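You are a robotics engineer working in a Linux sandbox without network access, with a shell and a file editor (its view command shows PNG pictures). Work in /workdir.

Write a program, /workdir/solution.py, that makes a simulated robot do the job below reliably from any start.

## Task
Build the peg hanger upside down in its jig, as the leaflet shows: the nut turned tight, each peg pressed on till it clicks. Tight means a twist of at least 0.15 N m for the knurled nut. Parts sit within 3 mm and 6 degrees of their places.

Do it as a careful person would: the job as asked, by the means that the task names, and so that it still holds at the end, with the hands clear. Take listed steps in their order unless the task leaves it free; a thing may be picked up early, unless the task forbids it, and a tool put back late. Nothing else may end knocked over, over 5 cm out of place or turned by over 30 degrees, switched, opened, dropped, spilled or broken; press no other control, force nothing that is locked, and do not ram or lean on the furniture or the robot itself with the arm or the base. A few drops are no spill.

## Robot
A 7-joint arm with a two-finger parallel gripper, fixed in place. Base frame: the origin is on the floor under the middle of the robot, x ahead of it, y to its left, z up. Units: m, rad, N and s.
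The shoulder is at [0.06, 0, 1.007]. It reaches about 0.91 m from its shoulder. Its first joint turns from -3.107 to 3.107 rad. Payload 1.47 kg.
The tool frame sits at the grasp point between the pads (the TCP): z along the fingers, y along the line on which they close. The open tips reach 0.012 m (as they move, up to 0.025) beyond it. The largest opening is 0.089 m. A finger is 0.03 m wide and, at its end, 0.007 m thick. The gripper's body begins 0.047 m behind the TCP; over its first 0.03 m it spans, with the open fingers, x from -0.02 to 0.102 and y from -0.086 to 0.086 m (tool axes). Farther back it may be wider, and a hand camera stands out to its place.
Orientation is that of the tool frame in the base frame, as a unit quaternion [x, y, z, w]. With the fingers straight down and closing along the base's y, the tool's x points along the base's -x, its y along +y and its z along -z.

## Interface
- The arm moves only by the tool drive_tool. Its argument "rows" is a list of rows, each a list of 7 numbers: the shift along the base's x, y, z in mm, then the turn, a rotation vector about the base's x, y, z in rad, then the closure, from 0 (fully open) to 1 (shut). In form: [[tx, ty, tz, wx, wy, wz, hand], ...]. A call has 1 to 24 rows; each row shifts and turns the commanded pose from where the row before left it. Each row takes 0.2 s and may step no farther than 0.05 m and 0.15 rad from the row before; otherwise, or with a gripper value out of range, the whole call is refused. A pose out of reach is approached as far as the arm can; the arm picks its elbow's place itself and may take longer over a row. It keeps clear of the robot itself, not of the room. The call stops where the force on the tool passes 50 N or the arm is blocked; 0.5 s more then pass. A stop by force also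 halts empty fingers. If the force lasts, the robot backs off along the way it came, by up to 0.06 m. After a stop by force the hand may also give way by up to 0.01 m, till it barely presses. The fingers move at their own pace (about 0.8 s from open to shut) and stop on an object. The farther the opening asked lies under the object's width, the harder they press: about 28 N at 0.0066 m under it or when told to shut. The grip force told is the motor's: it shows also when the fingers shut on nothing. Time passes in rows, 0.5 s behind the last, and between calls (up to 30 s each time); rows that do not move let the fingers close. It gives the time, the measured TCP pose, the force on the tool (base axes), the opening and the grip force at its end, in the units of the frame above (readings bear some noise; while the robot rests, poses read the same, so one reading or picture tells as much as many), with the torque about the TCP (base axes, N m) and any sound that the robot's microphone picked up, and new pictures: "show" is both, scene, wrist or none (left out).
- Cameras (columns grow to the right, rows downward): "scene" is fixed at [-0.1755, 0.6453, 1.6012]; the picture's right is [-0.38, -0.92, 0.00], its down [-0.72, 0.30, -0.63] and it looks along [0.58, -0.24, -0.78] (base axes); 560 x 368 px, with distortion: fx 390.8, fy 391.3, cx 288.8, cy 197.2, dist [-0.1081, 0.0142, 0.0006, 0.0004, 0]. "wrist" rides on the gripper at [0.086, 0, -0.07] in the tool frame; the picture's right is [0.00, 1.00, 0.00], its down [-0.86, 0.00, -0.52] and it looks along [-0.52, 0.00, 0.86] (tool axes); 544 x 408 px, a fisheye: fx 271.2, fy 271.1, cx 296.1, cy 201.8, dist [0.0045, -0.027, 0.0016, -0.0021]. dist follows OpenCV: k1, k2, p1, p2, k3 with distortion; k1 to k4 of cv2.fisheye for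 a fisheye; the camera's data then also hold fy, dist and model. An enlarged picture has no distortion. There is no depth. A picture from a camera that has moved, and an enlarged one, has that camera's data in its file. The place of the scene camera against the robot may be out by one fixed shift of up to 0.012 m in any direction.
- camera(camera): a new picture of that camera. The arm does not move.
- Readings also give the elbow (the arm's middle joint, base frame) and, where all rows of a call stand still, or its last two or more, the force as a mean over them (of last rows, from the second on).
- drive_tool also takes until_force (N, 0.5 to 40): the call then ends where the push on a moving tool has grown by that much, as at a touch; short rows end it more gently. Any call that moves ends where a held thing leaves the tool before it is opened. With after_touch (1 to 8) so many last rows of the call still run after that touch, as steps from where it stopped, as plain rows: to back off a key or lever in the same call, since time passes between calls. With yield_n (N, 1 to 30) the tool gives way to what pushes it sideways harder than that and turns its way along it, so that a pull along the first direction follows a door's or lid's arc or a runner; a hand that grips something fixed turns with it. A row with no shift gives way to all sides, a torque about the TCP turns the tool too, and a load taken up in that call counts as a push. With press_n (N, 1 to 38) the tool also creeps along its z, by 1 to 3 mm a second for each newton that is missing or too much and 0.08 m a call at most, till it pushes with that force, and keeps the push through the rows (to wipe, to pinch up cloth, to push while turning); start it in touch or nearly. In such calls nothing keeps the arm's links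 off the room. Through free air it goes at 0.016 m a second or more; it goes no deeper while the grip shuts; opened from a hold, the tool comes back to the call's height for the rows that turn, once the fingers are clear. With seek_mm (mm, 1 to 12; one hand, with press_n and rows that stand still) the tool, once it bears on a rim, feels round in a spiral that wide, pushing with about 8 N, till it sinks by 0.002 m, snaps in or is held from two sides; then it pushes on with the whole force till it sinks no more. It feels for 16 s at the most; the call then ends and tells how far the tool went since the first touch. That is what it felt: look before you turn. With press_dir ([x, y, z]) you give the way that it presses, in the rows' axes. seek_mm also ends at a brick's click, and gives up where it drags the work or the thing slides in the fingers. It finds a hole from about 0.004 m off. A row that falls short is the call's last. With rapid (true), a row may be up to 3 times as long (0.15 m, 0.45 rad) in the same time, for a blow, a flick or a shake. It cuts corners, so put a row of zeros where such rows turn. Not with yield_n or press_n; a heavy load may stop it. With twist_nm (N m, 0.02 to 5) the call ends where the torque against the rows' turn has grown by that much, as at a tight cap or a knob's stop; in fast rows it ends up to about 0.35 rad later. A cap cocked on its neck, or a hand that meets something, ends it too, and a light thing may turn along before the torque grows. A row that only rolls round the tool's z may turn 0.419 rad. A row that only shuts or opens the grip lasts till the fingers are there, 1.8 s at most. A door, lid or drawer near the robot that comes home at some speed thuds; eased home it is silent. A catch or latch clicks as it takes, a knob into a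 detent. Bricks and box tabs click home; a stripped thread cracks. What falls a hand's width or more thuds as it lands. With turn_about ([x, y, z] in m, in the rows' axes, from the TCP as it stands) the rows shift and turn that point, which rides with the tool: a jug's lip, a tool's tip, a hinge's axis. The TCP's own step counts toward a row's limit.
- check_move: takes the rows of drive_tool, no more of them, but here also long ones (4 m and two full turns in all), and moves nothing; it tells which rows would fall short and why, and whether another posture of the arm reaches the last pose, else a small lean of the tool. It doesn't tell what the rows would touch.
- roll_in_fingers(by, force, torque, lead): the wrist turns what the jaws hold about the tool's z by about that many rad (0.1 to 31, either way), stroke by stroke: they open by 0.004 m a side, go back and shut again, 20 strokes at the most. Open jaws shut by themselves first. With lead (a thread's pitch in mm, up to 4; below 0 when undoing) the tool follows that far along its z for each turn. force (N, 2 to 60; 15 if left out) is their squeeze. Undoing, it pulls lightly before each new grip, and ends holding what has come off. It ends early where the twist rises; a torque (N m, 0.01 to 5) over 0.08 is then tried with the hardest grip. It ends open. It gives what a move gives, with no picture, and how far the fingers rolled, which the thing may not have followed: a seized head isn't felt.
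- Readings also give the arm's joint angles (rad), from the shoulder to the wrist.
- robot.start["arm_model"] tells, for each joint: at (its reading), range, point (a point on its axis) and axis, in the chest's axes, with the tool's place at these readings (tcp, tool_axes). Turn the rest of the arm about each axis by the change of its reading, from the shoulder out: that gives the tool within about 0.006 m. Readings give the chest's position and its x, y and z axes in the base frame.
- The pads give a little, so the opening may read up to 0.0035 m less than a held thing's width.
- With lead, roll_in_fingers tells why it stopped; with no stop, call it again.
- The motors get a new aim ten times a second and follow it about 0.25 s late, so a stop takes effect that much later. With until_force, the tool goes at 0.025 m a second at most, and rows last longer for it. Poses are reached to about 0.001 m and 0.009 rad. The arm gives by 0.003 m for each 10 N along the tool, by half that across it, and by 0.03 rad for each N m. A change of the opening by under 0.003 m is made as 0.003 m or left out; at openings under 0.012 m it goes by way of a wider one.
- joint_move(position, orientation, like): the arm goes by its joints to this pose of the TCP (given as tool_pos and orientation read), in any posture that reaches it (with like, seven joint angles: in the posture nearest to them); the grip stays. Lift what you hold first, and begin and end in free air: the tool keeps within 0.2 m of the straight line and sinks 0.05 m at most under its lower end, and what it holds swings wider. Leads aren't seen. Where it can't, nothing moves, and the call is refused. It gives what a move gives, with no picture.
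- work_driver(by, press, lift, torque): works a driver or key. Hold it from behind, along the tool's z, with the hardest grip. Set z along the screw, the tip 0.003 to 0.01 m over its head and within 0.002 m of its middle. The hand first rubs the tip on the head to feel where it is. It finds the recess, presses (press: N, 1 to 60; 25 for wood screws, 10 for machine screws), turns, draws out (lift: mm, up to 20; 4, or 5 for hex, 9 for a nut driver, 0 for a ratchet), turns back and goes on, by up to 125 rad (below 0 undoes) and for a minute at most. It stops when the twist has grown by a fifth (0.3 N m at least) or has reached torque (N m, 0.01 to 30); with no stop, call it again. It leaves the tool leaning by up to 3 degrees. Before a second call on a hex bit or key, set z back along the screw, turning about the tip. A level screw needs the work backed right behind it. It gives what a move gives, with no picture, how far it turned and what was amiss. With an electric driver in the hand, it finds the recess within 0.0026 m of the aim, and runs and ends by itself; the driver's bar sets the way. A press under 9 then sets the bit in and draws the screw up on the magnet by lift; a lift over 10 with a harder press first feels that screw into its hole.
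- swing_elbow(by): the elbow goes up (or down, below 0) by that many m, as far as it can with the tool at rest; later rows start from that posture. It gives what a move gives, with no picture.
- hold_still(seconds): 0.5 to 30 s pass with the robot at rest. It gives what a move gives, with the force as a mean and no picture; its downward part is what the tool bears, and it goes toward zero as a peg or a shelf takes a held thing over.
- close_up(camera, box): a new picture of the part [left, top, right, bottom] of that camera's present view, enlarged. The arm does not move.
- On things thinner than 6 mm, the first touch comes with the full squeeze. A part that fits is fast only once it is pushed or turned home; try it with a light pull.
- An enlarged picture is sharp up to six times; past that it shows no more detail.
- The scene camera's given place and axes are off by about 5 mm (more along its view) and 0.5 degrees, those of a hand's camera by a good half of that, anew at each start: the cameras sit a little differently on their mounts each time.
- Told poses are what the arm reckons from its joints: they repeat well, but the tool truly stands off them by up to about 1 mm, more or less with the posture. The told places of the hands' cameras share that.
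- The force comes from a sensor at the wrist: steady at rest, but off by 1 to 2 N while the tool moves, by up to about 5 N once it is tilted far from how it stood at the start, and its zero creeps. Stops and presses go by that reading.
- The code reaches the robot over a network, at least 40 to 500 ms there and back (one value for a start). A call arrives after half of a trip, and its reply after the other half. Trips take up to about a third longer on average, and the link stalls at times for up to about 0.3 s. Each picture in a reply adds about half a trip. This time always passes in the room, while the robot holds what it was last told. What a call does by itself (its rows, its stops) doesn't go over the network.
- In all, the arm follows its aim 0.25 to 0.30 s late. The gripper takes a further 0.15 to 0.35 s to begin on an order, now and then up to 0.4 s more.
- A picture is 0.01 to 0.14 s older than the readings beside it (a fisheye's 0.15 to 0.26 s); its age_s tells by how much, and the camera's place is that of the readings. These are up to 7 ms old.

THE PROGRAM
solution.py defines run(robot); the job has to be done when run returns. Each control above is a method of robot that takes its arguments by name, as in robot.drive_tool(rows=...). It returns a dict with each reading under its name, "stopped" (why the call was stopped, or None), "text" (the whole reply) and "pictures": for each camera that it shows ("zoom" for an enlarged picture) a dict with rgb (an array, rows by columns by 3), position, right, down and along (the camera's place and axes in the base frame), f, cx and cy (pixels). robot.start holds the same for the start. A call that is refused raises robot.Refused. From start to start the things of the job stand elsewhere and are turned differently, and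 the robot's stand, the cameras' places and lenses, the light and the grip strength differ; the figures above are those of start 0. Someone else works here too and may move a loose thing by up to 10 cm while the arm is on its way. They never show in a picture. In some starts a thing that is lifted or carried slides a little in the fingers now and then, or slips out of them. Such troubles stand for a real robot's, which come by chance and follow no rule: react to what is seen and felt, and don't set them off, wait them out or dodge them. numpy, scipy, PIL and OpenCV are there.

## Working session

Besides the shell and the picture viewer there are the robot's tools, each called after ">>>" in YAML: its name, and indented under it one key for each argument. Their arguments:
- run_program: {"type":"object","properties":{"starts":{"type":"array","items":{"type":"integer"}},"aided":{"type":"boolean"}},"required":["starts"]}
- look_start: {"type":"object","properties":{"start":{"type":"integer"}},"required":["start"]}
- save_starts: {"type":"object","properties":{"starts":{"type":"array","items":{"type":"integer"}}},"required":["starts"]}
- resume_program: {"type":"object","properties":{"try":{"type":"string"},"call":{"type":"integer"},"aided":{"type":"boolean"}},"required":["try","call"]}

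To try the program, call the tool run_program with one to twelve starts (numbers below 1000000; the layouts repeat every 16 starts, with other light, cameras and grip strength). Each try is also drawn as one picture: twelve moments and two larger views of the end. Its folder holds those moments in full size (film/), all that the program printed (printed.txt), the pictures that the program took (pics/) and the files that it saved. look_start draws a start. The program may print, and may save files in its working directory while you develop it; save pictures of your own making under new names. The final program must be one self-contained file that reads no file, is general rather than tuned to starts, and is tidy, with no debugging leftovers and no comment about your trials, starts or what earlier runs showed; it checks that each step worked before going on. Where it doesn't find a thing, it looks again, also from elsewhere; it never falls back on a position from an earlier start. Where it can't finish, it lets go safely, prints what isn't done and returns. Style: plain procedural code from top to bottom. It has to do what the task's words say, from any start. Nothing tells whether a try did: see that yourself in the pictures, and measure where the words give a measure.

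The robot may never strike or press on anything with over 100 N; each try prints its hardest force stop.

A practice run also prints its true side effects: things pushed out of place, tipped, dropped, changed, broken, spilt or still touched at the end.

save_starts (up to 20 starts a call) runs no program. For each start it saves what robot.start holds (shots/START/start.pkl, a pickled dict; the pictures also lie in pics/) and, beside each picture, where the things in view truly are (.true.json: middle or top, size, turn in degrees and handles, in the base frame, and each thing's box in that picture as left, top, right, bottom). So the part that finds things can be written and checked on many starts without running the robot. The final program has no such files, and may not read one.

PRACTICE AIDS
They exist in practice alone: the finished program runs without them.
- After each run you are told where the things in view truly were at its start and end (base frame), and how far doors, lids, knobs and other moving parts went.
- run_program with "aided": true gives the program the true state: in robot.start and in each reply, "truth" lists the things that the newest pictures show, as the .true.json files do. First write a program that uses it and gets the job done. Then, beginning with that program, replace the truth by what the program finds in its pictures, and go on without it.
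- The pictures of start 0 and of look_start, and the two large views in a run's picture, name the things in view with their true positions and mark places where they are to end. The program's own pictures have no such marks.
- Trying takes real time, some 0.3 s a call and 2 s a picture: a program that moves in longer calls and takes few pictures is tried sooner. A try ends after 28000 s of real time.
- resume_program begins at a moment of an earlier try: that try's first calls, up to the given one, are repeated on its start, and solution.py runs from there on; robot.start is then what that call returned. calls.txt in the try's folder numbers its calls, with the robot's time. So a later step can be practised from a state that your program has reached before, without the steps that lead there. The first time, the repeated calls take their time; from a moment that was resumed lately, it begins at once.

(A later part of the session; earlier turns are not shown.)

View /workdir/runs/018_start65/film.png

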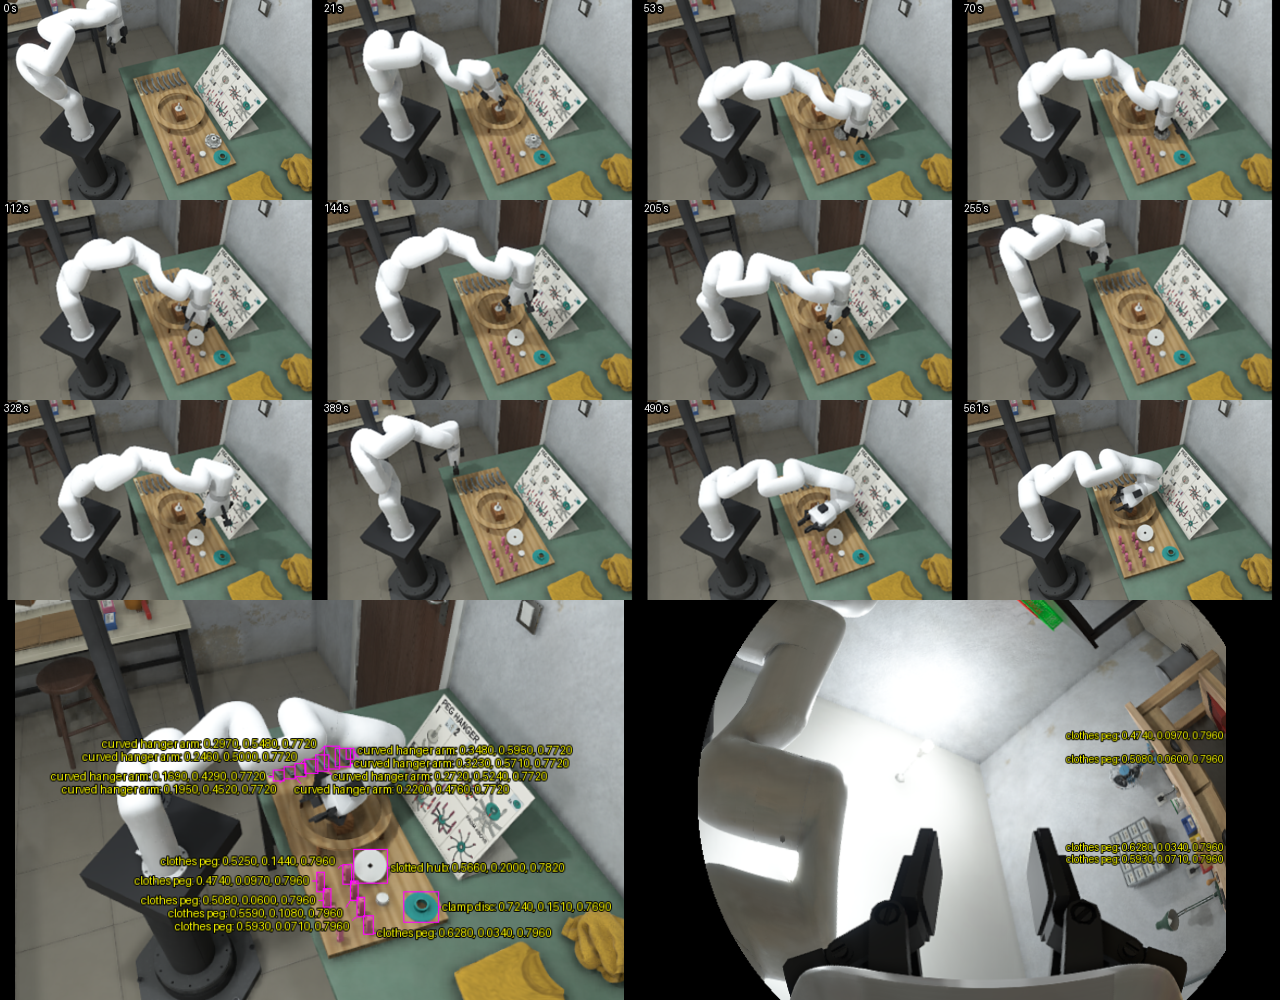

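```bash
cd /workdir; wc -l dev/p*.py; cat dev/p1_geom.py; cat dev/p0_dbg.py
```

```text
   60 dev/p0_dbg.py
  318 dev/p1_geom.py
  411 dev/p2_see.py
  146 dev/p3_move.py
  616 dev/p4_job.py
   21 dev/press.py
 1572 total
"""Build the peg hanger upside down in its jig: hub, eight arms, clamp disc, nut, eight pegs.

Parts are found by colour and then measured by fitting their edges to enlarged wrist pictures.
Lengths are in mm, angles in rad, and a pose is a 4 x 4 matrix.
"""
import re
from itertools import product
from types import SimpleNamespace

import cv2
import numpy as np
from numpy.linalg import inv, norm
from scipy.optimize import least_squares
from scipy.spatial.transform import Rotation

# The robot.
SHOULDER = np.array([60.0, 0.0, 1007.0])
FULL_OPENING = 89.0
TIP = 25.0                      # nearly shut fingers end this far beyond the TCP
WRIST = 247.0                   # the wrist's bend lies this far behind the TCP
LENS = np.array([86.0, 0.0, -70.0])
BEND = 0.28                     # how far the arm bends outward for each mm that it gives under a press
REST = (0, 0, 0, 0, 0, 0)       # a row that stands still
OPPONENTS = np.float32([[1 / 3, 1, 1], [1 / 3, 0, -2], [1 / 3, -1, 1]])     # from red, green and blue

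# The kit. A part's origin lies under it; the hook's is on its flange and an arm's under its eye.
PARTS = {'hub': 1, 'arm': 8, 'disc': 1, 'nut': 1, 'peg': 8}
BOARD_SIZE = (730.0, 300.0, 18.0)
LEAFLET_FOOT = 180.0            # beyond the board's middle
LEAFLET_WIDTH = 460.0
FLANGE_HEIGHT = 58.0            # over the board
STEM_TOP = 45.0                 # over the flange
RING_RADII = (109.0, 138.0)
PIN_RADIUS = 26.0
HUB_FLOOR = 4.1
ARM_LENGTH = 99.1
ARM_HEIGHT = 13.5
ARM_SWEEP = np.radians(15.0)    # from a slot's direction to the line from eye to stud
THREAD_PITCH = 1.25
NUT_SEAT = 35.0                 # over the flange
NUT_TORQUE = 0.25               # N m

S = SimpleNamespace()           # what is known of the robot and the work


class Setback(Exception):
    """A step went wrong and may be tried again."""


class GiveUp(Exception):
    """The job cannot be finished."""


# ---------------------------------------------------------------- poses

def pose(place=(0, 0, 0), turn=(0, 0, 0)):
    T = np.eye(4)
    T[:3, :3] = Rotation.from_rotvec(turn).as_matrix()
    T[:3, 3] = place
    return T


def level(place, yaw=0.0):
    return pose(place, (0, 0, yaw))


def apply(T, points):
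    return np.asarray(points, float) @ T[:3, :3].T + T[:3, 3]


def offset(T):
    return np.r_[T[:3, 3], Rotation.from_matrix(T[:3, :3]).as_rotvec()]


def raised(T, by):
    return pose((0, 0, by)) @ T


def wrap(angle, period=2 * np.pi):
    return (angle + period / 2) % period - period / 2


def yaw_of(T):
    return np.arctan2(T[1, 0], T[0, 0])


def tilt_of(T):
    return np.arccos(np.clip(T[2, 2], -1, 1))


def along(angle):
    return np.array([np.cos(angle), np.sin(angle), 0.0])


def hand_pose(place, heading, lean=(0, 0, 0)):
    """The fingers point down and the camera's side faces `heading`; then the hand leans."""
    return pose(place, lean) @ level((0, 0, 0), heading) @ np.diag([1.0, -1, -1, 1])


def slant_of(hand):
    return np.pi - tilt_of(hand)


def hand_angles(T):
    """The heading and the lean of a hand pose."""
    axis = np.cross((0, 0, -1), T[:3, 2])
    lean = axis / (norm(axis) + 1e-12) * slant_of(T)
    return yaw_of(pose(turn=-lean) @ T), lean


def bearing(place):
    return np.arctan2(place[1] - SHOULDER[1], place[0] - SHOULDER[0])


def is_near(place, others, distance):
    """How many of some places lie within a distance of this one."""
    return sum(norm((place - other)[:2]) < distance for other in others)


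def stretch(T):
    """How far the arm has to stretch, from shoulder to wrist, for a hand at T."""
    to_wrist = apply(T, (0, 0, -WRIST)) - SHOULDER
    axial = to_wrist @ T[:3, 2]
    return np.hypot(axial, norm(to_wrist - axial * T[:3, 2]) - 76)


def within_reach(T):
    return stretch(T) < 632


# ---------------------------------------------------------------- shapes

def lathe(profile, at=(0, 0), sides=24):
    """Rings of a turned solid from its (radius, height) profile."""
    a = np.arange(sides) * 2 * np.pi / sides
    return np.array([np.c_[at[0] + r * np.cos(a), at[1] + r * np.sin(a), np.full(sides, z)]
                     for r, z in profile])


def stack(levels):
    """Rings of a solid with rectangular sections (x from, x to, y from, y to, z), lowest first."""
    return np.array([[(x1, y0, z), (x1, y1, z), (x0, y1, z), (x0, y0, z)]
                     for x0, x1, y0, y1, z in levels], float)


def inside(quads, normals, points):
    """Which points lie within some solids, by the faces that a ray from each point crosses."""
    ray = np.array([0.137, 0.291, 0.947])
    depth = np.zeros(len(points))
    for quad, normal in zip(quads, normals):
        way = np.sign(round(normal @ ray, 6))
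        sides = way * np.cross(np.roll(quad, -1, 0) - quad, ray)
        within = (points @ sides.T - (sides * quad).sum(1) <= 1e-9).all(1)
        depth += way * (within & (way * (quad[0] - points) @ normal > 0))
    return depth > 0.5


def shape(solids, spacing=1.0):
    """The faces of some solids, and points along the edges that lie on their outside."""
    faces, edges = [], []
    for V in solids:
        hollow = np.allclose(V[0], V[-1])
        if hollow:
            V = np.concatenate([V, V[1:2]])
        else:
            V = np.concatenate([[V[0] * 0 + V[0].mean(0)], V, [V[-1] * 0 + V[-1].mean(0)]])
        W = np.roll(V, -1, 1)
        q = np.stack([V[:-1], W[:-1], W[1:], V[1:]], 2)
        n = np.cross(q[:, :, 2] - q[:, :, 0], q[:, :, 3] - q[:, :, 1])
        n /= norm(n, axis=2, keepdims=True) + 1e-12
        faces.append((q[int(hollow):].reshape(-1, 4, 3), n[int(hollow):].reshape(-1, 3)))
        for edge in ((V[1:-1], W[1:-1], n[:-1], n[1:]), (V[:-1], V[1:], np.roll(n, 1, 1), n)):
            edges.append([x.reshape(-1, 3) for x in edge])
    quads, normals = map(np.concatenate, zip(*faces))
    a, b, n1, n2 = map(np.concatenate, zip(*edges))
    length = norm(b - a, axis=1)
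    count = np.maximum(1, np.round(length / spacing)).astype(int)
    count *= (length > 0.2) & ((n1 * n2).sum(1) < 0.9999)
    e = np.repeat(np.arange(len(a)), count)
    share = np.concatenate([(np.arange(c) + 0.5) / c for c in count if c])
    points = a[e] + share[:, None] * (b - a)[e]
    probes = np.vstack([points + 0.3 * n1[e] - 0.05 * n2[e], points + 0.3 * n2[e] - 0.05 * n1[e]])
    outer = ~inside(quads, normals, probes).reshape(2, -1).any(0)
    e = e[outer]
    return SimpleNamespace(quads=quads, normals=normals, points=points[outer], n1=n1[e], n2=n2[e],
                           tangents=(b - a)[e] / length[e, None])


def arm_line(x):
    """The middle of an arm's top at these distances along the line from eye to stud."""
    s = np.asarray(x, float) / ARM_LENGTH
    bow = s * (1 - s) * np.polyval([5.5, -4.4, 3.9, 38.7], 2 * s - 1)
    return np.stack([s * ARM_LENGTH, -bow, 0 * s + ARM_HEIGHT], -1)


def hook_solids():
    return [lathe([(20.1, -0.5), (20.1, 0)], sides=48),
            stack([(-5, 5, -5, 5, -0.2), (-5, 5, -5, 5, 20.1), (-3.5, 3.5, -3.5, 3.5, 21.6)]),
            lathe([(4, 20), (4, 42.4), (3, 44.8)])]


def ring_solids():
    """The jig's ring, on which the arms' ends rest, in the hook's frame."""
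    (inner, outer), top = RING_RADII, HUB_FLOOR
    return [lathe([(inner, top - 6), (outer, top - 6), (outer, top), (inner, top), (inner, top - 6)], sides=48)]


def hub_solids():
    boss = lathe([(1, 0.1), (13.05, 0.1), (13.05, 32.5), (1, 32.5), (1, 0.1)], sides=32)
    bore = boss[[0, 3, 4], :, :2]
    boss[[0, 3, 4], :, :2] = bore * 5.3 / np.abs(bore).max(2, keepdims=True)
    wall = []
    for z, gap, inner in ((1, 4.25, 34.4), (11.3, 4.25, 34.4), (13, 5.55, 34.9)):
        end = np.pi / 8 - np.arcsin(gap / 42.0)
        y = (inner * np.sin(np.pi / 8) - gap) / np.cos(np.pi / 8)
        wall.append([42.0 * along(a) + (0, 0, z) for a in np.linspace(-end, end, 7)]
                    + [(inner, y, z), (inner, -y, z)])
    solids = [lathe([(12, 0), (42.0, 0), (42.0, 3.45), (12, 3.45), (12, 0)], sides=64), boss]
    for a in np.arange(8) * np.pi / 4:
        solids.append(lathe([(2.75, 1), (2.75, 14), (1.9, 15.2)], PIN_RADIUS * along(a), 16))
        solids.append(apply(level((0, 0, 0), a + np.pi / 8), wall))
    return solids


def arm_solids():
    x = np.linspace(4, ARM_LENGTH - 4, 24)
    side = np.cross((0, 0, 1), arm_line(x + 0.1) - arm_line(x - 0.1))
    side *= 4.0 / norm(side, axis=1, keepdims=True)
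    top, drop = arm_line(x), (0, 0, ARM_HEIGHT)
    return [np.stack([top - side - drop, top + side - drop, top + side, top - side], 1),
            lathe([(2.9, 0), (7.5, 0), (7.5, 13.5), (2.9, 13.5), (2.9, 0)]),
            lathe([(7, 0), (7, 13.5), (2.8, 13.5), (2.8, 20.9), (1.95, 22)], (ARM_LENGTH, 0))]


def disc_solids():
    return [lathe([(13.25, 1.7), (42, 1.7), (42, 2.4), (17.5, 2.4), (17.5, 16.9), (13.25, 16.9),
                   (13.25, 1.7)], sides=48)]


def nut_solids():
    knurl = lathe([(16.5, 0), (16.5, 12.6)], sides=32)
    knurl[:, 1::2, :2] *= 0.955
    return [knurl, lathe([(15.7, 1), (15.7, 13.2), (14.1, 15.6)], sides=32)]


def peg_solids():
    jaw = stack([(x0, x1, -5.97, 5.97, z) for x0, x1, z in (
        (8.55, 11.4, 14.2), (4.05, 8.7, 35.7), (0.2, 8.7, 36.2), (0.2, 8.1, 52.5), (0.2, 6.0, 67.3),
        (3.25, 3.35, 70.15))])
    return [jaw, jaw * (-1, -1, 1), lathe([(6.85, 0), (6.85, 8.3), (1.75, 10.7), (1.75, 35.7)])]


def finger_solids(opening):
    """A hull round the fingers and their links, in the tool's frame."""
    y = opening / 2
    tip = TIP + 1 - 13 * (opening / FULL_OPENING) ** 3
    solids = [stack([(-x, x, y - 0.8, y + out, -70), (-x, x, y - 0.8, y + out, tip - back)])
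              for x, out, back in ((16.5, 8.5, 0), (16.5, 15, 11), (21, 30, 34))]
    return solids + [s * (-1, -1, 1) for s in solids] + [stack([(-20, 45, -70, 70, -90), (-20, 45, -70, 70, -45)])]


def circle(radius, z, count=12):
    return lathe([(radius, z)], sides=count)[0]


def grip(tips, width, usual=False):
    """The fingertips' pose in a part's frame and its width there. Only the usual grips serve for building."""
    return SimpleNamespace(tips=tips, width=width, opening=width + 16, usual=usual)


def grips_on(kind):
    """The ways to grip a part, a usual one first. Long parts may be taken across any of some sections."""
    if kind == 'arm':
        sections = [(level(arm_line(x) / (1, 1, 2), np.arctan2(*(arm_line(x - 15) - arm_line(x + 15))[1::-1])),
                     (9.0, 13.5), 4) for x in (38, 52, 68)] + [(pose((0, 0, ARM_HEIGHT / 2)), (15.0, 13.5), 2)]
        usual = [hand_pose((38, -8.5, 2.5), yaw_of(sections[0][0]))]
    elif kind == 'peg':
        sections = [(pose((0, 0, z), (0, np.pi / 2, 0)), (12.0, 19.0), 4) for z in (50, 37, 62)]
        usual = [hand_pose((0, 0, 36), heading) for heading in (0, np.pi)]
    else:
        z, width = {'hub': (17.5, 26.0), 'disc': (5.0, 35.0), 'nut': (2.5, 32.5)}[kind]
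        return [grip(hand_pose((0, 0, z), heading), width, True) for heading in np.arange(16) * np.pi / 8]
    return [grip(tips, sections[0][1][0], True) for tips in usual] + [
        grip(section @ pose(turn=(side * np.pi / 2, 0, 0)) @ hand_pose((0, 0, -depth), heading), widths[side % 2])
        for (section, widths, depth), side, heading in product(sections, range(4), (0, np.pi))]


def rests_of(kind):
    """The ways in which a part may be let go on level ground, the most nearly upright first."""
    if kind == 'peg':
        return [pose()] + [pose(turn=(0, np.pi / 2 + slope, 0)) @ level((0, 0, 0), side * np.pi / 2)
                           for side, slope in enumerate((0.086, 0.013) * 2)]
    rolls = sorted(np.arange(-62, 63) * 0.05, key=abs) if kind == 'arm' else [0]
    return [pose(turn=(roll, 0, 0)) for roll in rolls]


def make_kit():
    """Each part's shape, its colour, and points that show that colour (on) or do not (off)."""
    x = np.linspace(0, ARM_LENGTH, 12)
    beside = [arm_line(x) + (0, y, -5) for y in (-13, 13)]
    ends = [(-16, 0, 8), (ARM_LENGTH + 16, 0, 8)] * 2
    table = {
        'hook': (hook_solids(), 'grey', circle(14, 0), circle(27, 0), np.pi / 2),
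        'ring': (ring_solids(), 'wood', circle(np.mean(RING_RADII), HUB_FLOOR, 72), circle(150, 0), np.pi / 8),
        'hub': (hub_solids(), 'grey', np.vstack([circle(36, 8), circle(20, 8)]), circle(49, 6), np.pi / 2),
        'arm': (arm_solids(), 'grey', arm_line(x), np.vstack(beside + [ends]), 2 * np.pi),
        'disc': (disc_solids(), 'teal', circle(37, 2), circle(47, 2), np.pi / 8),
        'nut': (nut_solids(), 'grey', circle(11, 12), circle(23, 8), np.pi / 8),
        'peg': (peg_solids(), 'pink', np.vstack([circle(4, z, 4) for z in (4, 45, 56, 66)]),
                np.array([(0, 0, -14), (0, 0, 88)], float), np.pi)}
    kit = {}
    for kind, (solids, colour, on, off, period) in table.items():
        kit[kind] = shape(solids)
        vars(kit[kind]).update(colour=colour, on=on, off=off, period=period,
                               middle=(on.min(0) + on.max(0)) / 2)
    return kit


# ---- development aids
import os, time, pickle
SHORT = False
RESUME = None
np.set_printoptions(precision=2, suppress=True, linewidth=200)
DBG = SimpleNamespace(n=0, k=0, t0=time.time(), views=[], calls=0, quiet=False)
def dbg(*a):
    if DBG.quiet:
        if DBG.quiet == 2: print(*[round(float(x), 2) if isinstance(x, (float, np.floating)) else x for x in a])
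        return
    with open('log.txt', 'a') as f:
        print(f'[{S.reply["time_s"]:6.1f}|v{DBG.n}]' if hasattr(S, 'reply') else '', *[round(float(x), 2) if isinstance(x, (float, np.floating)) else x for x in a], flush=True, file=f)
def dbg_reply(r):
    extra = r['text'].split('chest axes')[1].split('\n', 1)[1:]
    extra = [l for l in ''.join(extra).split('\n') if l and 'as much as was asked' not in l and 'stops so far' not in l]
    extra += [l for l in r['text'].split('\n') if l.startswith('heard') and l not in extra]
    if extra: dbg('  REPLY', extra, r['ft_force'])
    q = r['joint angles']
    with open('joints.txt', 'a') as f: print(r['time_s'], *q, *r['tool_pos'], r['elbow'][2], file=f)
def dbg_view(view):
    DBG.n += 1; view.n = DBG.n
    os.makedirs('dbg', exist_ok=True)
    meta = {k: getattr(view, k) for k in ('f', 'centre', 'camera', 'dist', 'tool', 'told', 'n')}
    meta.update(opening=S.opening, time=S.reply['time_s'], state={k: v for k, v in vars(S).items() if k not in ('robot', 'kit', 'reply')})
    pickle.dump(meta, open(f'dbg/v{DBG.n:03d}.pkl', 'wb'))
def dbg_fit(view, kind, guess, T, share, points, clear, gaps, others):
    if DBG.quiet or not hasattr(view, 'n'): return
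    with open('dbg/fits.pkl', 'ab') as f:
        pickle.dump(dict(n=view.n, kind=kind, guess=guess, T=T, share=share, uv=pixels(view, apply(T, points)).astype(np.float32), ok=(clear > .3) & (np.abs(gaps) < .35)), f)
def dbg_trouble():
    try: S.robot.camera(camera='wrist')
    except Exception as e: print(e)
def dbg_drop(kind, where):
    if S.tries: return
    rng = np.random.default_rng(int(S.reply['time_s'] * 1000))
    S.misses = []
    pick(kind)
    move(overhead(S.aim))
    side = -1 if kind == 'arm' else 1
    place = apply(S.board, (side * rng.uniform(*((110, 150) if where else (240, 290))), rng.uniform(*((-70, 70) if where else (-70, -50))), 0)); h = bearing(place) + rng.uniform(-1.5, 1.5)
    lean = rng.uniform(0, .3) * along(rng.uniform(0, 6.3)) + (kind == 'arm') * rng.choice([-1, 1]) * rng.uniform(.4, .8) * along(h)
    travel(overhead(hand_pose(place, h, lean)))
    S.held = None
    set_opening(50)
    move(raised(S.aim, 20))
    S.doubt = place
    dbg('DROPPED', kind, apply(inv(S.board), place))
def dbg_steps(steps):
    named = {s[0]: s for s in steps}
    return steps[:3] + [named[f'arm {k}'] for k in (1, 5, 3, 7)] + [('drop', dbg_drop, 'arm', 0), named['arm 2'], ('drop', dbg_drop, 'arm', 0), named['arm 6'], ('drop', dbg_drop, 'arm', 1), named['arm 4']]


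def dbg_resume(steps):
    run, n, first, extra = RESUME
    st = pickle.load(open(f'/workdir/runs/{run}/dbg/v{n:03d}.pkl', 'rb'))['state']
    for k in ('tool', 'aim', 'opening', 'roll', 'swivel', 'force', 'lens'): st.pop(k, None)
    vars(S).update(st); exec(extra)
    return steps[[s[0] for s in steps].index(first):]
```

```bash
cd /workdir; cat dev/p2_see.py
```

```text
# ---------------------------------------------------------------- pictures

def camera_pose(picture):
    T = np.eye(4)
    T[:3] = np.c_[picture['right'], picture['down'], picture['along'], 1000 * picture['position']]
    return T


def view_of(picture):
    """A picture with its camera. `image` holds brightness, redness and pinkness, all logarithmic."""
    rgb = cv2.GaussianBlur(picture['rgb'].astype(np.float32), (0, 0), 0.9) + 12
    return SimpleNamespace(rgb=rgb, image=np.log(rgb) @ OPPONENTS, f=picture['f'], camera=camera_pose(picture),
                           centre=np.array([picture['cx'], picture['cy']]), dist=picture.get('dist', (0, 0)),
                           slopes=None)


def photograph(place, radius):
    """An enlarged wrist picture of all within `radius` of a place."""
    lens = S.robot.start['pictures']['wrist']
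    x, y, z = apply(inv(S.tool @ S.mount @ S.lens), place)
    off = np.hypot(x, y) + 1e-9
    middle = np.array([x, y]) / off * np.arctan2(off, z) * lens['f'] + (lens['cx'], lens['cy'])
    half = max(lens['f'] * np.arctan(radius / np.hypot(off, z)), 40)
    size = np.array(lens['rgb'].shape[1::-1])
    middle = np.clip(middle, 20, size - 20)
    box = np.r_[np.maximum(middle - half, 0), np.minimum(middle + half, size)]
    view = view_of(S.robot.close_up(camera='wrist', box=[int(v) for v in box])['pictures']['zoom'])
    view.tool, view.told = S.tool, inv(S.tool) @ view.camera
    view.camera = view.tool @ S.mount @ view.told
    view.fingers = (shape(finger_solids(S.opening), 50), view.tool)
    dbg_view(view)  #DBG
    return view


def pixels(view, points):
    C = apply(inv(view.camera), points)
    xy = C[..., :2] / np.maximum(C[..., 2:], 1)
    r2 = np.minimum((xy ** 2).sum(-1, keepdims=True), 4)
    return view.centre + view.f * xy * (1 + view.dist[0] * r2 + view.dist[1] * r2 ** 2)


def sample(image, uv, outside=0.0):
    flat = uv.reshape(-1, 2).astype(np.float32)
    rows = np.resize(flat, (len(flat) // 1000 + 1, 1000, 2))
    values = cv2.remap(image, rows, None, cv2.INTER_LINEAR, borderValue=outside)
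    return values.reshape(-1, *image.shape[2:])[:len(flat)].reshape(uv.shape[:-1] + image.shape[2:])


def colour_mask(view, colour):
    """How much each pixel shows a colour, judged against the wood in the same picture."""
    bright, red, pink = cv2.GaussianBlur(view.image, (0, 0), 1).transpose(2, 0, 1)
    wooden = (red > 0.22) & (red < 1.0) & (np.abs(pink + 0.15) < 0.2)
    wood = np.median(red[wooden]) if wooden.mean() > 0.03 else 0.55
    margin = {'wood': np.minimum(0.25 - np.abs(red - wood), 0.2 - np.abs(pink + 0.15)),
              'grey': np.minimum(np.minimum(wood - 0.3 - red, red + 0.6), 2 * (0.2 - np.abs(pink))),
              'teal': wood - 1.05 - red,
              'pink': pink - 0.3}[colour]
    return np.clip(0.5 + margin / 0.15, 0, 1).astype(np.float32)


# ---------------------------------------------------------------- fitting shapes to pictures

def hidden(model, T, eye, points):
    """Which points the model at T hides from the eye."""
    eye, points = apply(inv(T), eye), apply(inv(T), points)
    quads, rays = model.quads - eye, points - eye
    height = (model.normals * quads[:, 0]).sum(1)
    quads, normals, height = quads[height < 0], model.normals[height < 0], height[height < 0]
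    hit = rays @ normals.T * (1 - 0.8 / norm(rays, axis=1))[:, None] < height
    for k in range(4):
        hit &= rays @ np.cross(quads[:, k], quads[:, (k + 1) % 4]).T <= 1e-9
    return hit.any(1)


def outline(view, model, T, others):
    """The model's edge points that the camera should see, and their directions in the picture."""
    eye = view.camera[:3, 3]
    rays = model.points - apply(inv(T), eye)
    front1, front2 = (rays * model.n1).sum(1) < 0, (rays * model.n2).sum(1) < 0
    crease = (model.n1 * model.n2).sum(1) < 0.82
    uv = pixels(view, apply(T, model.points))
    framed = (uv > 4).all(1) & (uv < np.array(view.image.shape[1::-1]) - 5).all(1)
    k = np.flatnonzero(framed & ((front1 != front2) | (crease & front1)))
    for other, at in [view.fingers, (model, T), *others]:
        k = k[~hidden(other, at, eye, apply(T, model.points[k]))]
    way = pixels(view, apply(T, model.points[k] + 0.1 * model.tangents[k])) - uv[k]
    return model.points[k], way / (norm(way, axis=1, keepdims=True) + 1e-9)


def match_edges(view, T, points, way, reach):
    """Search `reach` mm across each edge. Gives the planes of sight through what was found
    (normals in the camera's frame), how far off that lay, and how clear it was."""
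    world = apply(T, points)
    uv, across = pixels(view, world), way[:, ::-1] * (1, -1)
    scale = apply(inv(view.camera), world)[:, 2] / view.f
    span = max(3, round(reach / np.median(scale)))
    steps = np.arange(-span - 2, span + 2.1, 0.5)
    line = uv[:, None] + steps[:, None] * across[:, None]
    line = np.clip(line, 2, np.array(view.image.shape[1::-1]) - 3)
    profile = sum(sample(view.rgb, line + t * way[:, None]) for t in (-2, 0, 2))
    profile = profile / profile.mean(1, keepdims=True) @ (OPPONENTS * (1, 1.5, 0.9))
    rise = norm(profile[:, 4:] - profile[:, :-4], axis=2)
    steps, mid = steps[3:-3], rise[:, 1:-1]
    merit = ((mid >= rise[:, :-2]) & (mid > rise[:, 2:])) * np.minimum(mid, 0.15) ** 0.7 \
        * (1 + 0.3 * np.minimum(mid, 1)) * np.exp(-0.5 * (steps / (0.6 * span)) ** 2)
    i, j = np.arange(len(uv)), merit.argmax(1)
    a, b, c = rise[i, j], rise[i, j + 1], rise[i, j + 2]
    shift = steps[j] + np.clip(0.25 * (a - c) / np.minimum(a - 2 * b + c, -1e-6), -0.5, 0.5)
    clear = np.clip((b - 0.02) / 0.08, 0, 1) * (merit.max(1) > 0)
    found = (uv + shift[:, None] * across - view.centre) / view.f
    return np.c_[across, -(across * found).sum(1)], shift * scale, clear


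def snap(view, model, T, others, ranges, frame):
    """The pose that lies best on the picture's edges, on a grid of shifts and turns in a frame's axes."""
    if view.slopes is None:
        gx, gy = (cv2.Sobel(view.image, cv2.CV_32F, *d, scale=1 / 8) * np.float32((1, 1.5, 0.9))
                  for d in ((1, 0), (0, 1)))
        view.slopes = [np.minimum(norm(gy * np.float32(np.cos(a)) - gx * np.float32(np.sin(a)), axis=2), 0.05)
                       for a in np.arange(8) * np.pi / 8]
    points, way = outline(view, model, T, others)
    if len(points) < 20:
        return T, -1.0
    thin = len(points) // 200 + 1
    points, way = apply(inv(frame) @ T, points[::thin]), way[::thin]
    lever = np.percentile(norm(points, axis=1), 80)
    spans = np.multiply(ranges, (1, 1, 1, lever, lever, lever))
    pitch = 0.7
    while np.prod(2 * np.ceil(spans / pitch) + 1) > 5000:
        pitch *= 1.1
    axes = [np.linspace(-r, r, 2 * int(n) + 1) for r, n in zip(ranges, np.ceil(spans / pitch))]
    grid = np.stack(np.meshgrid(*axes), -1).reshape(-1, 6)
    turns = Rotation.from_rotvec(grid[:, 3:]).as_matrix().transpose(0, 2, 1)
    blur = max(0.5, 0.5 * pitch * view.f / norm(apply(frame, points.mean(0)) - view.camera[:3, 3]))
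    bins = np.round(np.arctan2(way[:, 1], way[:, 0]) / (np.pi / 8)).astype(int) % 8
    score = 0
    for b in set(bins):
        contrast = cv2.GaussianBlur(view.slopes[b] - 0.7 * view.slopes[(b + 4) % 8], (0, 0), blur)
        score += sample(contrast, pixels(view, apply(frame, points[bins == b] @ turns + grid[:, None, :3]))).sum(1)
    best = grid[score.argmax()]
    return frame @ pose(best[:3], best[3:]) @ inv(frame) @ T, score.max() / len(points)


def refine(views, kind, T, guess, give, others, frame, reach):
    """Move a pose onto the edges that lie within `reach` mm of it in some pictures."""
    stiffness = np.diag(1 / np.square(give))
    for step, reach in enumerate(np.maximum(reach * np.array([1, 0.75, 0.62, 0.5, 0.35, 0.25, 0.2]), 0.6)):
        if step in (0, 3):
            outlines = [outline(view, S.kit[kind], T, others) for view in views]
        hold, pull = stiffness, -stiffness @ offset(inv(frame) @ T @ inv(guess) @ frame)
        shares = []
        for view, (points, way) in zip(views, outlines):
            if len(points) < 20:
                continue
            planes, gaps, clear = match_edges(view, T, points, way, reach)
            grain = max(0.25, norm(middle_of(kind, T) - view.camera[:3, 3]) / view.f)
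            weights = clear / (1 + (gaps / max(0.35 * reach, grain)) ** 2) * 40 / len(points) / grain ** 2
            normals = planes @ (inv(view.camera) @ frame)[:3, :3]
            J = np.c_[normals, np.cross(apply(inv(frame) @ T, points), normals)]
            hold, pull = hold + J.T * weights @ J, pull + J.T @ (weights * gaps)
            shares.append(np.mean(np.minimum(2 * clear, 1) * (np.abs(gaps) < 1.2 * grain)))
        d = np.linalg.solve(hold, pull)
        T = frame @ pose(d[:3], d[3:]) @ inv(frame) @ T
    if len(views) == 1 and shares: dbg_fit(view, kind, guess, T, shares[0], points, clear, gaps, others)  #DBG
    return T, sum(shares) / max(len(shares), min(len(views), 2))


def fit(view, kind, guess, give, others=(), search=None, frame=None):
    """Fit a part to a picture. `give` says how far it may lie off the guess along and about the axes of
    `frame`, or its own. Gives the pose and the share of its visible edges that the picture bears out."""
    frame = guess @ pose(S.kit[kind].middle) if frame is None else frame
    T = guess if search is None else snap(view, S.kit[kind], guess, others, search, frame)[0]
    return refine([view], kind, T, guess, give, others, frame, 1.6)


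def colour_score(view, mask, model, poses):
    """How well a colour mask agrees with a part at each of these poses, from -1 to 1."""
    on, off = (sample(mask, pixels(view, p @ poses[:, :3, :3].transpose(0, 2, 1) + poses[:, None, :3, 3]),
                      outside).mean(1) for p, outside in ((model.on, 0.0), (model.off, 0.5)))
    return on - (0.25 if model.colour == 'pink' else 1) * off


def patch(centre, radius):
    """A level grid of places round a centre."""
    axis = np.arange(-radius, radius + 1, 2.0)
    return np.stack(np.meshgrid(axis, axis, [0]), -1).reshape(-1, 3) + centre


def candidates(view, kind, places):
    """Poses at which the colours suggest a part that stands over one of the places."""
    model = S.kit[kind]
    mask = colour_mask(view, model.colour)
    poses = []
    for yaw in np.arange(0, 2 * np.pi, 0.07) if kind == 'arm' else [0.0]:
        T = level((0, 0, 0), yaw) @ pose(-model.middle * (1, 1, 0))
        keep = places
        for point in model.on[[0, -1, len(model.on) // 2]]:
            keep = keep[sample(mask, pixels(view, keep + apply(T, point))) > 0.3]
        poses.append(np.tile(T, (len(keep), 1, 1)))
        poses[-1][:, :3, 3] += keep
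    poses = np.concatenate(poses)
    batches = np.array_split(poses, len(poses) // 20000 + 1)
    scores = np.concatenate([colour_score(view, mask, model, batch) for batch in batches])
    middles = poses[:, :3, :3] @ model.middle + poses[:, :3, 3]
    found = []
    while scores.max(initial=0) > 0.55 and len(found) < 16:
        near = norm(middles - middles[scores.argmax()], axis=1) < 16
        ties = np.flatnonzero(near & (scores > scores.max() - 0.02))
        found.append(poses[ties[norm(middles[ties] - middles[ties].mean(0), axis=1).argmin()]])
        scores[near] = 0
    return found


def standing_fit(view, kind, guess, others=()):
    """Fit a part that stands upright within 6 mm of the guess, from several starting poses."""
    model = S.kit[kind]
    if kind == 'arm':
        ranges, nudges = (2, 6, 0, 0, 0, 0.13), [pose((x, 0, 0)) for x in (-4, 0, 4)]
    elif kind == 'disc':
        ranges, nudges = (6, 6, 0, 0, 0, 0), [pose()]
    else:
        ranges, nudges = (6, 6, 0, 0, 0, 0.16), [level((0, 0, 0), a) for a in np.arange(0, model.period, 0.32)]
    starts = [snap(view, model, guess @ nudge, others, ranges, guess @ pose(model.middle)) for nudge in nudges]
    T, share = surest(fit(view, kind, start, (3, 3, 0.3, 0.002, 0.002, ranges[5] + 1e-3), others)
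                      for start, _ in sorted(starts, key=lambda result: -result[1])[:3])
    return squared_up(view, kind, T), share


def surest(results):
    return max(results, key=lambda result: result[1])


def squared_up(view, kind, T):
    """A hub looks alike every eighth of a turn but for its bore: take the turn that suits the bore."""
    if kind != 'hub':
        return T
    return max((T, T @ level((0, 0, 0), np.pi / 4)), key=lambda U: bore_match(view, U))


def bore_match(view, T):
    """How well the rim of a hub's square bore shows in a picture."""
    points, way = outline(view, S.kit['hub'], T, ())
    rim = (np.abs(points[:, :2]).max(1) < 6) & (points[:, 2] > 32)
    if not rim.any():
        return 0.0
    _, gaps, clear = match_edges(view, T, points[rim], way[rim], 0.6)
    return np.mean(clear * np.exp(-(gaps / 0.4) ** 2))


def shows_colour(view, kind, T):
    return colour_score(view, colour_mask(view, S.kit[kind].colour), S.kit[kind], T[None])[0]


def behind_work(view, place):
    """Whether the camera sees a place past something that is already built."""
    eye = view.camera[:3, 3]
    sight = (place - eye) / norm(place - eye)
    return any(norm(np.cross(apply(T, S.kit[kind].on) - eye, sight), axis=1).min() < 14 for kind, T in S.built)


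def ground(places):
    """The height of the board, or of the table beside it, under some places."""
    on_board = (np.abs(apply(inv(S.board), places)[..., :2]) < np.array(BOARD_SIZE[:2]) / 2).all(-1)
    return S.board[2, 3] - BOARD_SIZE[2] * ~on_board


def off_leaflet(places):
    u, v, _ = apply(inv(S.board), places).T
    return (v < LEAFLET_FOOT) | (np.abs(u) > LEAFLET_WIDTH / 2)


def detect(view, kind, centre, radius):
    """The loose parts of a kind that stand on the board or the table within `radius` of a centre."""
    places = patch(centre, radius)
    places[:, 2] = ground(places)
    guesses = candidates(view, kind, places[off_leaflet(places)])
    fits = [standing_fit(view, kind, guess) for guess in guesses if not behind_work(view, middle_of(kind, guess))]
    found, taken = [], np.full((1, 3), np.inf)
    for T, share in sorted(fits, key=lambda result: -result[1]):
        body = apply(T, S.kit[kind].on)
        apart = norm(body[:, None] - taken, axis=2).min() > 8
        dbg('      cand', kind, middle_of(kind, T), np.degrees(yaw_of(T)), share, shows_colour(view, kind, T))  #DBG
        if apart and share > 0.55 and share + shows_colour(view, kind, T) > 1.42:
            found.append(T)
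            taken = np.vstack([taken, body])
    return found


def things_near(place, distance):
    """The shapes and poses of the known things that reach to within a distance of a place."""
    return [(S.kit[kind], T) for kind, T in S.built + S.loose if is_near(place, apply(T, S.kit[kind].on), distance)]


def covered(view, margin, colour=None):
    """The pixels within `margin` of the fingers or of the known things, all or those of one colour."""
    things = [(S.kit[kind], T) for kind, T in S.built + S.loose if colour in (None, S.kit[kind].colour)]
    cover = np.zeros(view.image.shape[:2], np.uint8)
    for model, T in [view.fingers] + things:
        for quad in pixels(view, apply(T, model.quads)):
            cv2.fillConvexPoly(cover, quad.round().astype(np.int32), 1)
    return cv2.distanceTransform(1 - cover, cv2.DIST_L2, 3) <= margin


def stray_spots(view, kind):
    """Places on and round the board that show a kind's colour where no known part explains it."""
    eye, colour = view.camera[:3, 3], S.kit[kind].colour
    scale = (eye[2] - S.board[2, 3]) / view.f
    mask = (colour_mask(view, colour) > 0.5) & ~covered(view, 5 / scale, colour)
    mask = cv2.morphologyEx(mask.astype(np.uint8), cv2.MORPH_OPEN, np.ones((5, 5), np.uint8))
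    _, _, stats, centres = cv2.connectedComponentsWithStats(mask)
    rays = np.c_[(centres - view.centre) / view.f, np.ones(len(centres))] @ view.camera[:3, :3].T
    places = eye + rays * (S.board[2, 3] + 25 - eye[2]) / rays[:, 2:]
    area = stats[:, cv2.CC_STAT_AREA] * scale ** 2
    u, v, _ = apply(inv(S.board), places).T
    likely = (area > 200) & (area < 12000) & (np.abs(u) < 460) & (v > -190) & (v < 250) & off_leaflet(places)
    dbg('      spots', [(*apply(inv(S.board), a)[:2].round().tolist(), round(c)) for a, c in zip(places[likely], area[likely])])  #DBG
    return places[likely]


def colour_gaps(views, colour, places):
    """How far places lie off a colour, summed over some pictures. What known parts hide is half believed."""
    gaps = np.clip(ground(places) - places[..., 2] - 1, 0, 10)
    for view in views:
        scale = norm(places.reshape(-1, 3).mean(0) - view.camera[:3, 3]) / view.f
        blank = (colour_mask(view, colour) < 0.5).astype(np.uint8)
        gap = np.minimum(scale * cv2.distanceTransform(blank, cv2.DIST_L2, 3), 6)
        gap[covered(view, 2 / scale) & (gap > 1) | covered(view, 2 / scale, colour)] = 1
        gaps += sample(gap, pixels(view, places), 2.0)
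    return gaps


def stray_guesses(views, kind, centre):
    """Unlike poses at which a part keeps within its colour in all pictures and fills it, best first.
    They are found by letting random poses climb."""
    random, model = np.random.default_rng(0), S.kit[kind]
    corner, cell, size = np.r_[centre[:2] - 100, S.board[2, 3] - 24], 2, np.array([101, 101, 80])
    voxels = corner + cell * np.indices(size).transpose(1, 2, 3, 0)
    gaps = colour_gaps(views, model.colour, voxels)
    core = voxels[gaps == 0]
    if len(core) < 30:
        return []
    targets = random.choice(core, 36)
    sights = targets - np.resize([view.camera[:3, 3] for view in views], targets.shape)
    across = np.linalg.svd(sights[:, None])[2][:, 1:].reshape(-1, 3)            # two normals to each line of sight
    points = model.points[::len(model.points) // 50]
    pivot = points[norm(points - points.mean(0), axis=1).argmin()]

    def misfit(poses):
        world = (points - pivot) @ Rotation.from_quat(poses[:, 3:]).as_matrix().transpose(0, 2, 1) + poses[:, None, :3]
        cells = np.clip(np.round((world - corner) / cell).astype(int), 0, size - 1)
        off = np.square(world @ across.T - (across * targets.repeat(2, 0)).sum(1))
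        unfilled = np.sqrt((off[..., ::2] + off[..., 1::2]).min(1))
        return gaps[tuple(cells.T)].mean(0) + 0.5 * np.clip(unfilled - 4, 0, 15).mean(1)

    poses = np.c_[random.choice(core, 30000), Rotation.random(30000, random).as_quat()]
    poses = poses[np.concatenate([misfit(batch) for batch in np.split(poses, 60)]).argsort()[:400]]
    cost = misfit(poses)
    for spread in np.geomspace(1, 0.15, 200):
        moved = poses + spread * random.normal(0, (3, 3, 3, 0.12, 0.12, 0.12, 0.12), poses.shape)
        new_cost = misfit(moved)
        poses, cost = np.where((new_cost < cost)[:, None], moved, poses), np.minimum(new_cost, cost)
    guesses, bodies = [], np.full((1, *points.shape), np.inf)
    for found in poses[cost.argsort()]:
        T = pose(found[:3], Rotation.from_quat(found[3:]).as_rotvec()) @ pose(-pivot)
        if norm(bodies - apply(T, points), axis=2).mean(1).min() > 3:
            guesses.append(T)
            bodies = np.vstack([bodies, [apply(T, points)]])
    DBG.last = (guesses, cost[cost.argsort()])  #DBG
    return guesses


def stray_pose(views, kind, centre):
    """The pose of a part that lies anyhow near a centre, from pictures of several sides, and its share."""
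    def settle(T, reach):
        return refine(views, kind, T, T, (8, 8, 8, 0.5, 0.5, 0.5), others, T @ pose(S.kit[kind].middle), reach)

    others = things_near(centre, 110)
    fits = [settle(settle(T, 3)[0], 1.6) for T in stray_guesses(views, kind, centre)[:30]]
    DBG.fits = fits  #DBG
    best = [T for T, _ in sorted(fits, key=lambda result: -result[1])[:4]]
    shares = [np.mean([fit(view, kind, T, (1, 1, 1, 0.01, 0.01, 0.01), others)[1] for view in views]) for T in best]
    return surest([(None, 0.0), *zip(best, shares)])


def middle_of(kind, T):
    return apply(T, S.kit[kind].middle)


def board_in_scene(picture):
    """The level pose of the wooden board's middle, from the scene camera."""
    view = view_of(picture)
    wood = 2 * colour_mask(view, 'wood') - 1
    cell = 10
    axis = np.arange(-1200, 1201, cell)
    x, y = np.meshgrid(*[np.arange(-480, 481, cell)] * 2)
    ground = np.stack(np.meshgrid(axis, axis), -1)
    near = norm(ground - SHOULDER[:2], axis=2) < 850
    best = (-np.inf, None)
    for z in SHOULDER[2] - np.arange(150, 400, 25):
        chart = sample(wood, pixels(view, np.dstack([ground, np.full(near.shape, z)])))
        for yaw in np.arange(0, np.pi, 0.05):
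            out = np.maximum(np.abs(x * np.cos(yaw) + y * np.sin(yaw)) - BOARD_SIZE[0] / 2,
                             np.abs(y * np.cos(yaw) - x * np.sin(yaw)) - BOARD_SIZE[1] / 2)
            edge, beyond = (out < 0) & (out > -30), (out > 10) & (out < 50)
            kernel = edge / edge.sum() - beyond / beyond.sum()
            score = np.where(near, cv2.filter2D(chart, -1, kernel, borderType=cv2.BORDER_CONSTANT), -1)
            if score.max() > best[0]:
                best = (score.max(), level((*ground.reshape(-1, 2)[score.argmax()], z), yaw))
    return best[1]
```

```bash
cd /workdir; cat dev/p3_move.py
```

```text
# ---------------------------------------------------------------- moving

def note(reply):
    """Take in the readings of a reply."""
    S.tool = pose(1000 * np.array(reply['tool_pos']), Rotation.from_quat(reply['orientation']).as_rotvec())
    S.opening = 1000 * reply['grip_width']
    S.swivel, S.roll = reply['joint angles'][2], -reply['joint angles'][6]
    S.clicked |= bool(re.search('heard:.*(snap|click)', reply['text']))
    S.force = np.array(reply['ft_force'])
    S.reply = reply  #DBG
    dbg_reply(reply)  #DBG
    return reply['stopped']


def rows_between(start, goal, heading, step):
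    """Rows from one hand pose to another, the way round that the last joint allows."""
    lean, (new_heading, new_lean) = hand_angles(start)[1], hand_angles(goal)
    turn = wrap(new_heading - heading)
    twist = heading + turn - bearing(goal[:3, 3])
    if abs(twist) > np.pi + (0.3 if abs(turn) < 0.4 else 0):
        turn -= np.sign(twist) * 2 * np.pi
    shift = goal[:3, 3] - start[:3, 3]
    count = int(max(norm(shift) / step, (abs(turn) + norm(new_lean - lean)) / 0.14)) + 1
    path = [hand_pose((0, 0, 0), heading + s * turn, lean + s * (new_lean - lean))[:3, :3]
            for s in np.linspace(0, 1, count + 1)]
    rows = [[*shift / count, *Rotation.from_matrix(b @ a.T).as_rotvec()] for a, b in zip(path, path[1:])]
    return rows, heading + turn


def drive(rows, **how):
    """Run rows with the present grip. Gives the reason if they were stopped."""
    for first in range(0, len(rows), 24):
        batch = [[float(v) for v in (*row, S.closure)] for row in rows[first:first + 24]]
        stopped = note(S.robot.drive_tool(rows=batch, **how))
        if S.held is not None and (S.opening < 3 or 'left the tool' in str(stopped)):
            S.aim, S.doubt, S.held = S.tool, (S.tool @ S.held)[:3, 3], None
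            raise Setback(f'the {S.kind} slipped out of the fingers')
        if stopped:
            return stopped
    return None


def move(*goals, step=45.0):
    """Drive the hand through poses in free air."""
    heading = bearing(S.aim[:3, 3]) + S.roll
    heading += wrap(hand_angles(S.aim)[0] - heading)
    rows = []
    for start, goal in zip((S.aim, *goals), goals):
        more, heading = rows_between(start, goal, heading, step)
        rows += more
    if norm(rows[-1][:3]) > 4 or norm(rows[-1][3:]) > 0.02:
        rows.append(REST)
    stopped = drive(rows)
    if not stopped and norm((S.tool - goals[-1])[:3, 3]) > 2.5:
        stopped = drive([REST] * 4)
    miss = S.tool[:3, 3] - goals[-1][:3, 3]
    S.aim = S.tool if stopped or norm(miss) > 2.5 else pose(0.25 * miss) @ goals[-1]
    if norm(miss) > 2.5: dbg('   MISS', miss, stopped)  #DBG
    if stopped or norm(miss) > 8:
        S.stuck += 1
        raise Setback(f'the arm did not get there ({stopped or "it fell short"})')


def untangle():
    """Lift the hand well clear and take the joints back to their usual posture."""
    S.stuck = 0
    high, out = S.skyline + 170, bearing(S.tool[:3, 3])
    drive([[*(-10 * along(out) + (0, 0, 30)), 0, 0, 0]] * int(max(1, (high - S.tool[2, 3]) / 30)))
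    S.aim = S.tool
    goal = hand_pose(SHOULDER * (1, 1, 0) + 420 * along(out) + (0, 0, high), out)
    note(S.robot.joint_move(position=(goal[:3, 3] / 1000).tolist(), like=[float(out), 0.1, 0, 1.8, 0, 1.2, 0],
                            orientation=Rotation.from_matrix(goal[:3, :3]).as_quat().tolist()))
    S.aim = S.tool
    dbg('   UNTANGLED', S.reply['joint angles'], S.tool[:3, 3] - goal[:3, 3])  #DBG


def feel(shift, force, step):
    """Shift the hand until it meets a force. Gives whether it did."""
    shift = np.asarray(shift, float)
    count = min(24, int(norm(shift) / step) + 1)
    stopped = drive([[*shift / count, 0, 0, 0]] * count, until_force=force)
    if stopped:
        shift = shift * (shift @ (S.tool - S.aim)[:3, 3]) / (shift @ shift)
    S.aim = S.tool if stopped and 'measured' in stopped else pose(shift) @ S.aim
    return bool(stopped)


def nudge(shift):
    """Shift the hand's aim a little, whatever is in the way."""
    S.aim = S.tool if drive([[*shift, 0, 0, 0]]) else pose(shift) @ S.aim


def seek(force):
    """Feel round on a rim until the held part drops in."""
    drive([REST] * 3, press_n=force, seek_mm=3)
    S.aim = S.tool
    dbg('   SEEK', S.reply['text'].split('chest axes')[1][50:])  #DBG


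def set_opening(opening):
    S.closure = float(np.clip(1 - opening / FULL_OPENING, 0, 1))
    drive([REST])


def overhead(hand):
    """A hand pose, raised if need be until the hand and its load pass over everything on the board."""
    hang = TIP + 3
    if S.held is not None:
        hang = max(hang, apply(S.held, S.kit[S.kind].points)[:, 2].max())
    return pulled_in(raised(hand, max(0, S.skyline + hang + 16 - hand[2, 3])))


def travel(goal, opening=None):
    """Go up, across, and down to the goal."""
    if opening is not None:
        S.closure = 1 - opening / FULL_OPENING
    move(*[overhead(T) for T in (S.aim, goal) if overhead(T)[2, 3] > T[2, 3] + 1], goal)


def line_up(goal):
    """Go to a pose and trim it until the held part stands plumb over its place."""
    trim = np.zeros(3)
    for _ in range(3):
        move(pose(trim) @ goal)
        miss = ((goal - S.tool) @ S.held)[:3, 3] * (1, 1, 0)
        dbg('   line_up miss', miss)  #DBG
        if norm(miss) < 0.6:
            break
        trim += 0.55 * miss


def let_go(rise, wider=14, step=15):
    """Open a little and draw the fingers off what they held."""
    S.held = None
    set_opening(S.opening + wider)
    move(S.aim @ pose((0, 0, -rise)), step=step)


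def pulled_in(hand):
    """A hand pose, brought nearer to the robot if it is out of reach."""
    for _ in range(60):
        if not within_reach(hand):
            hand = pose(-5 * along(bearing(hand[:3, 3]))) @ hand
    return hand
```

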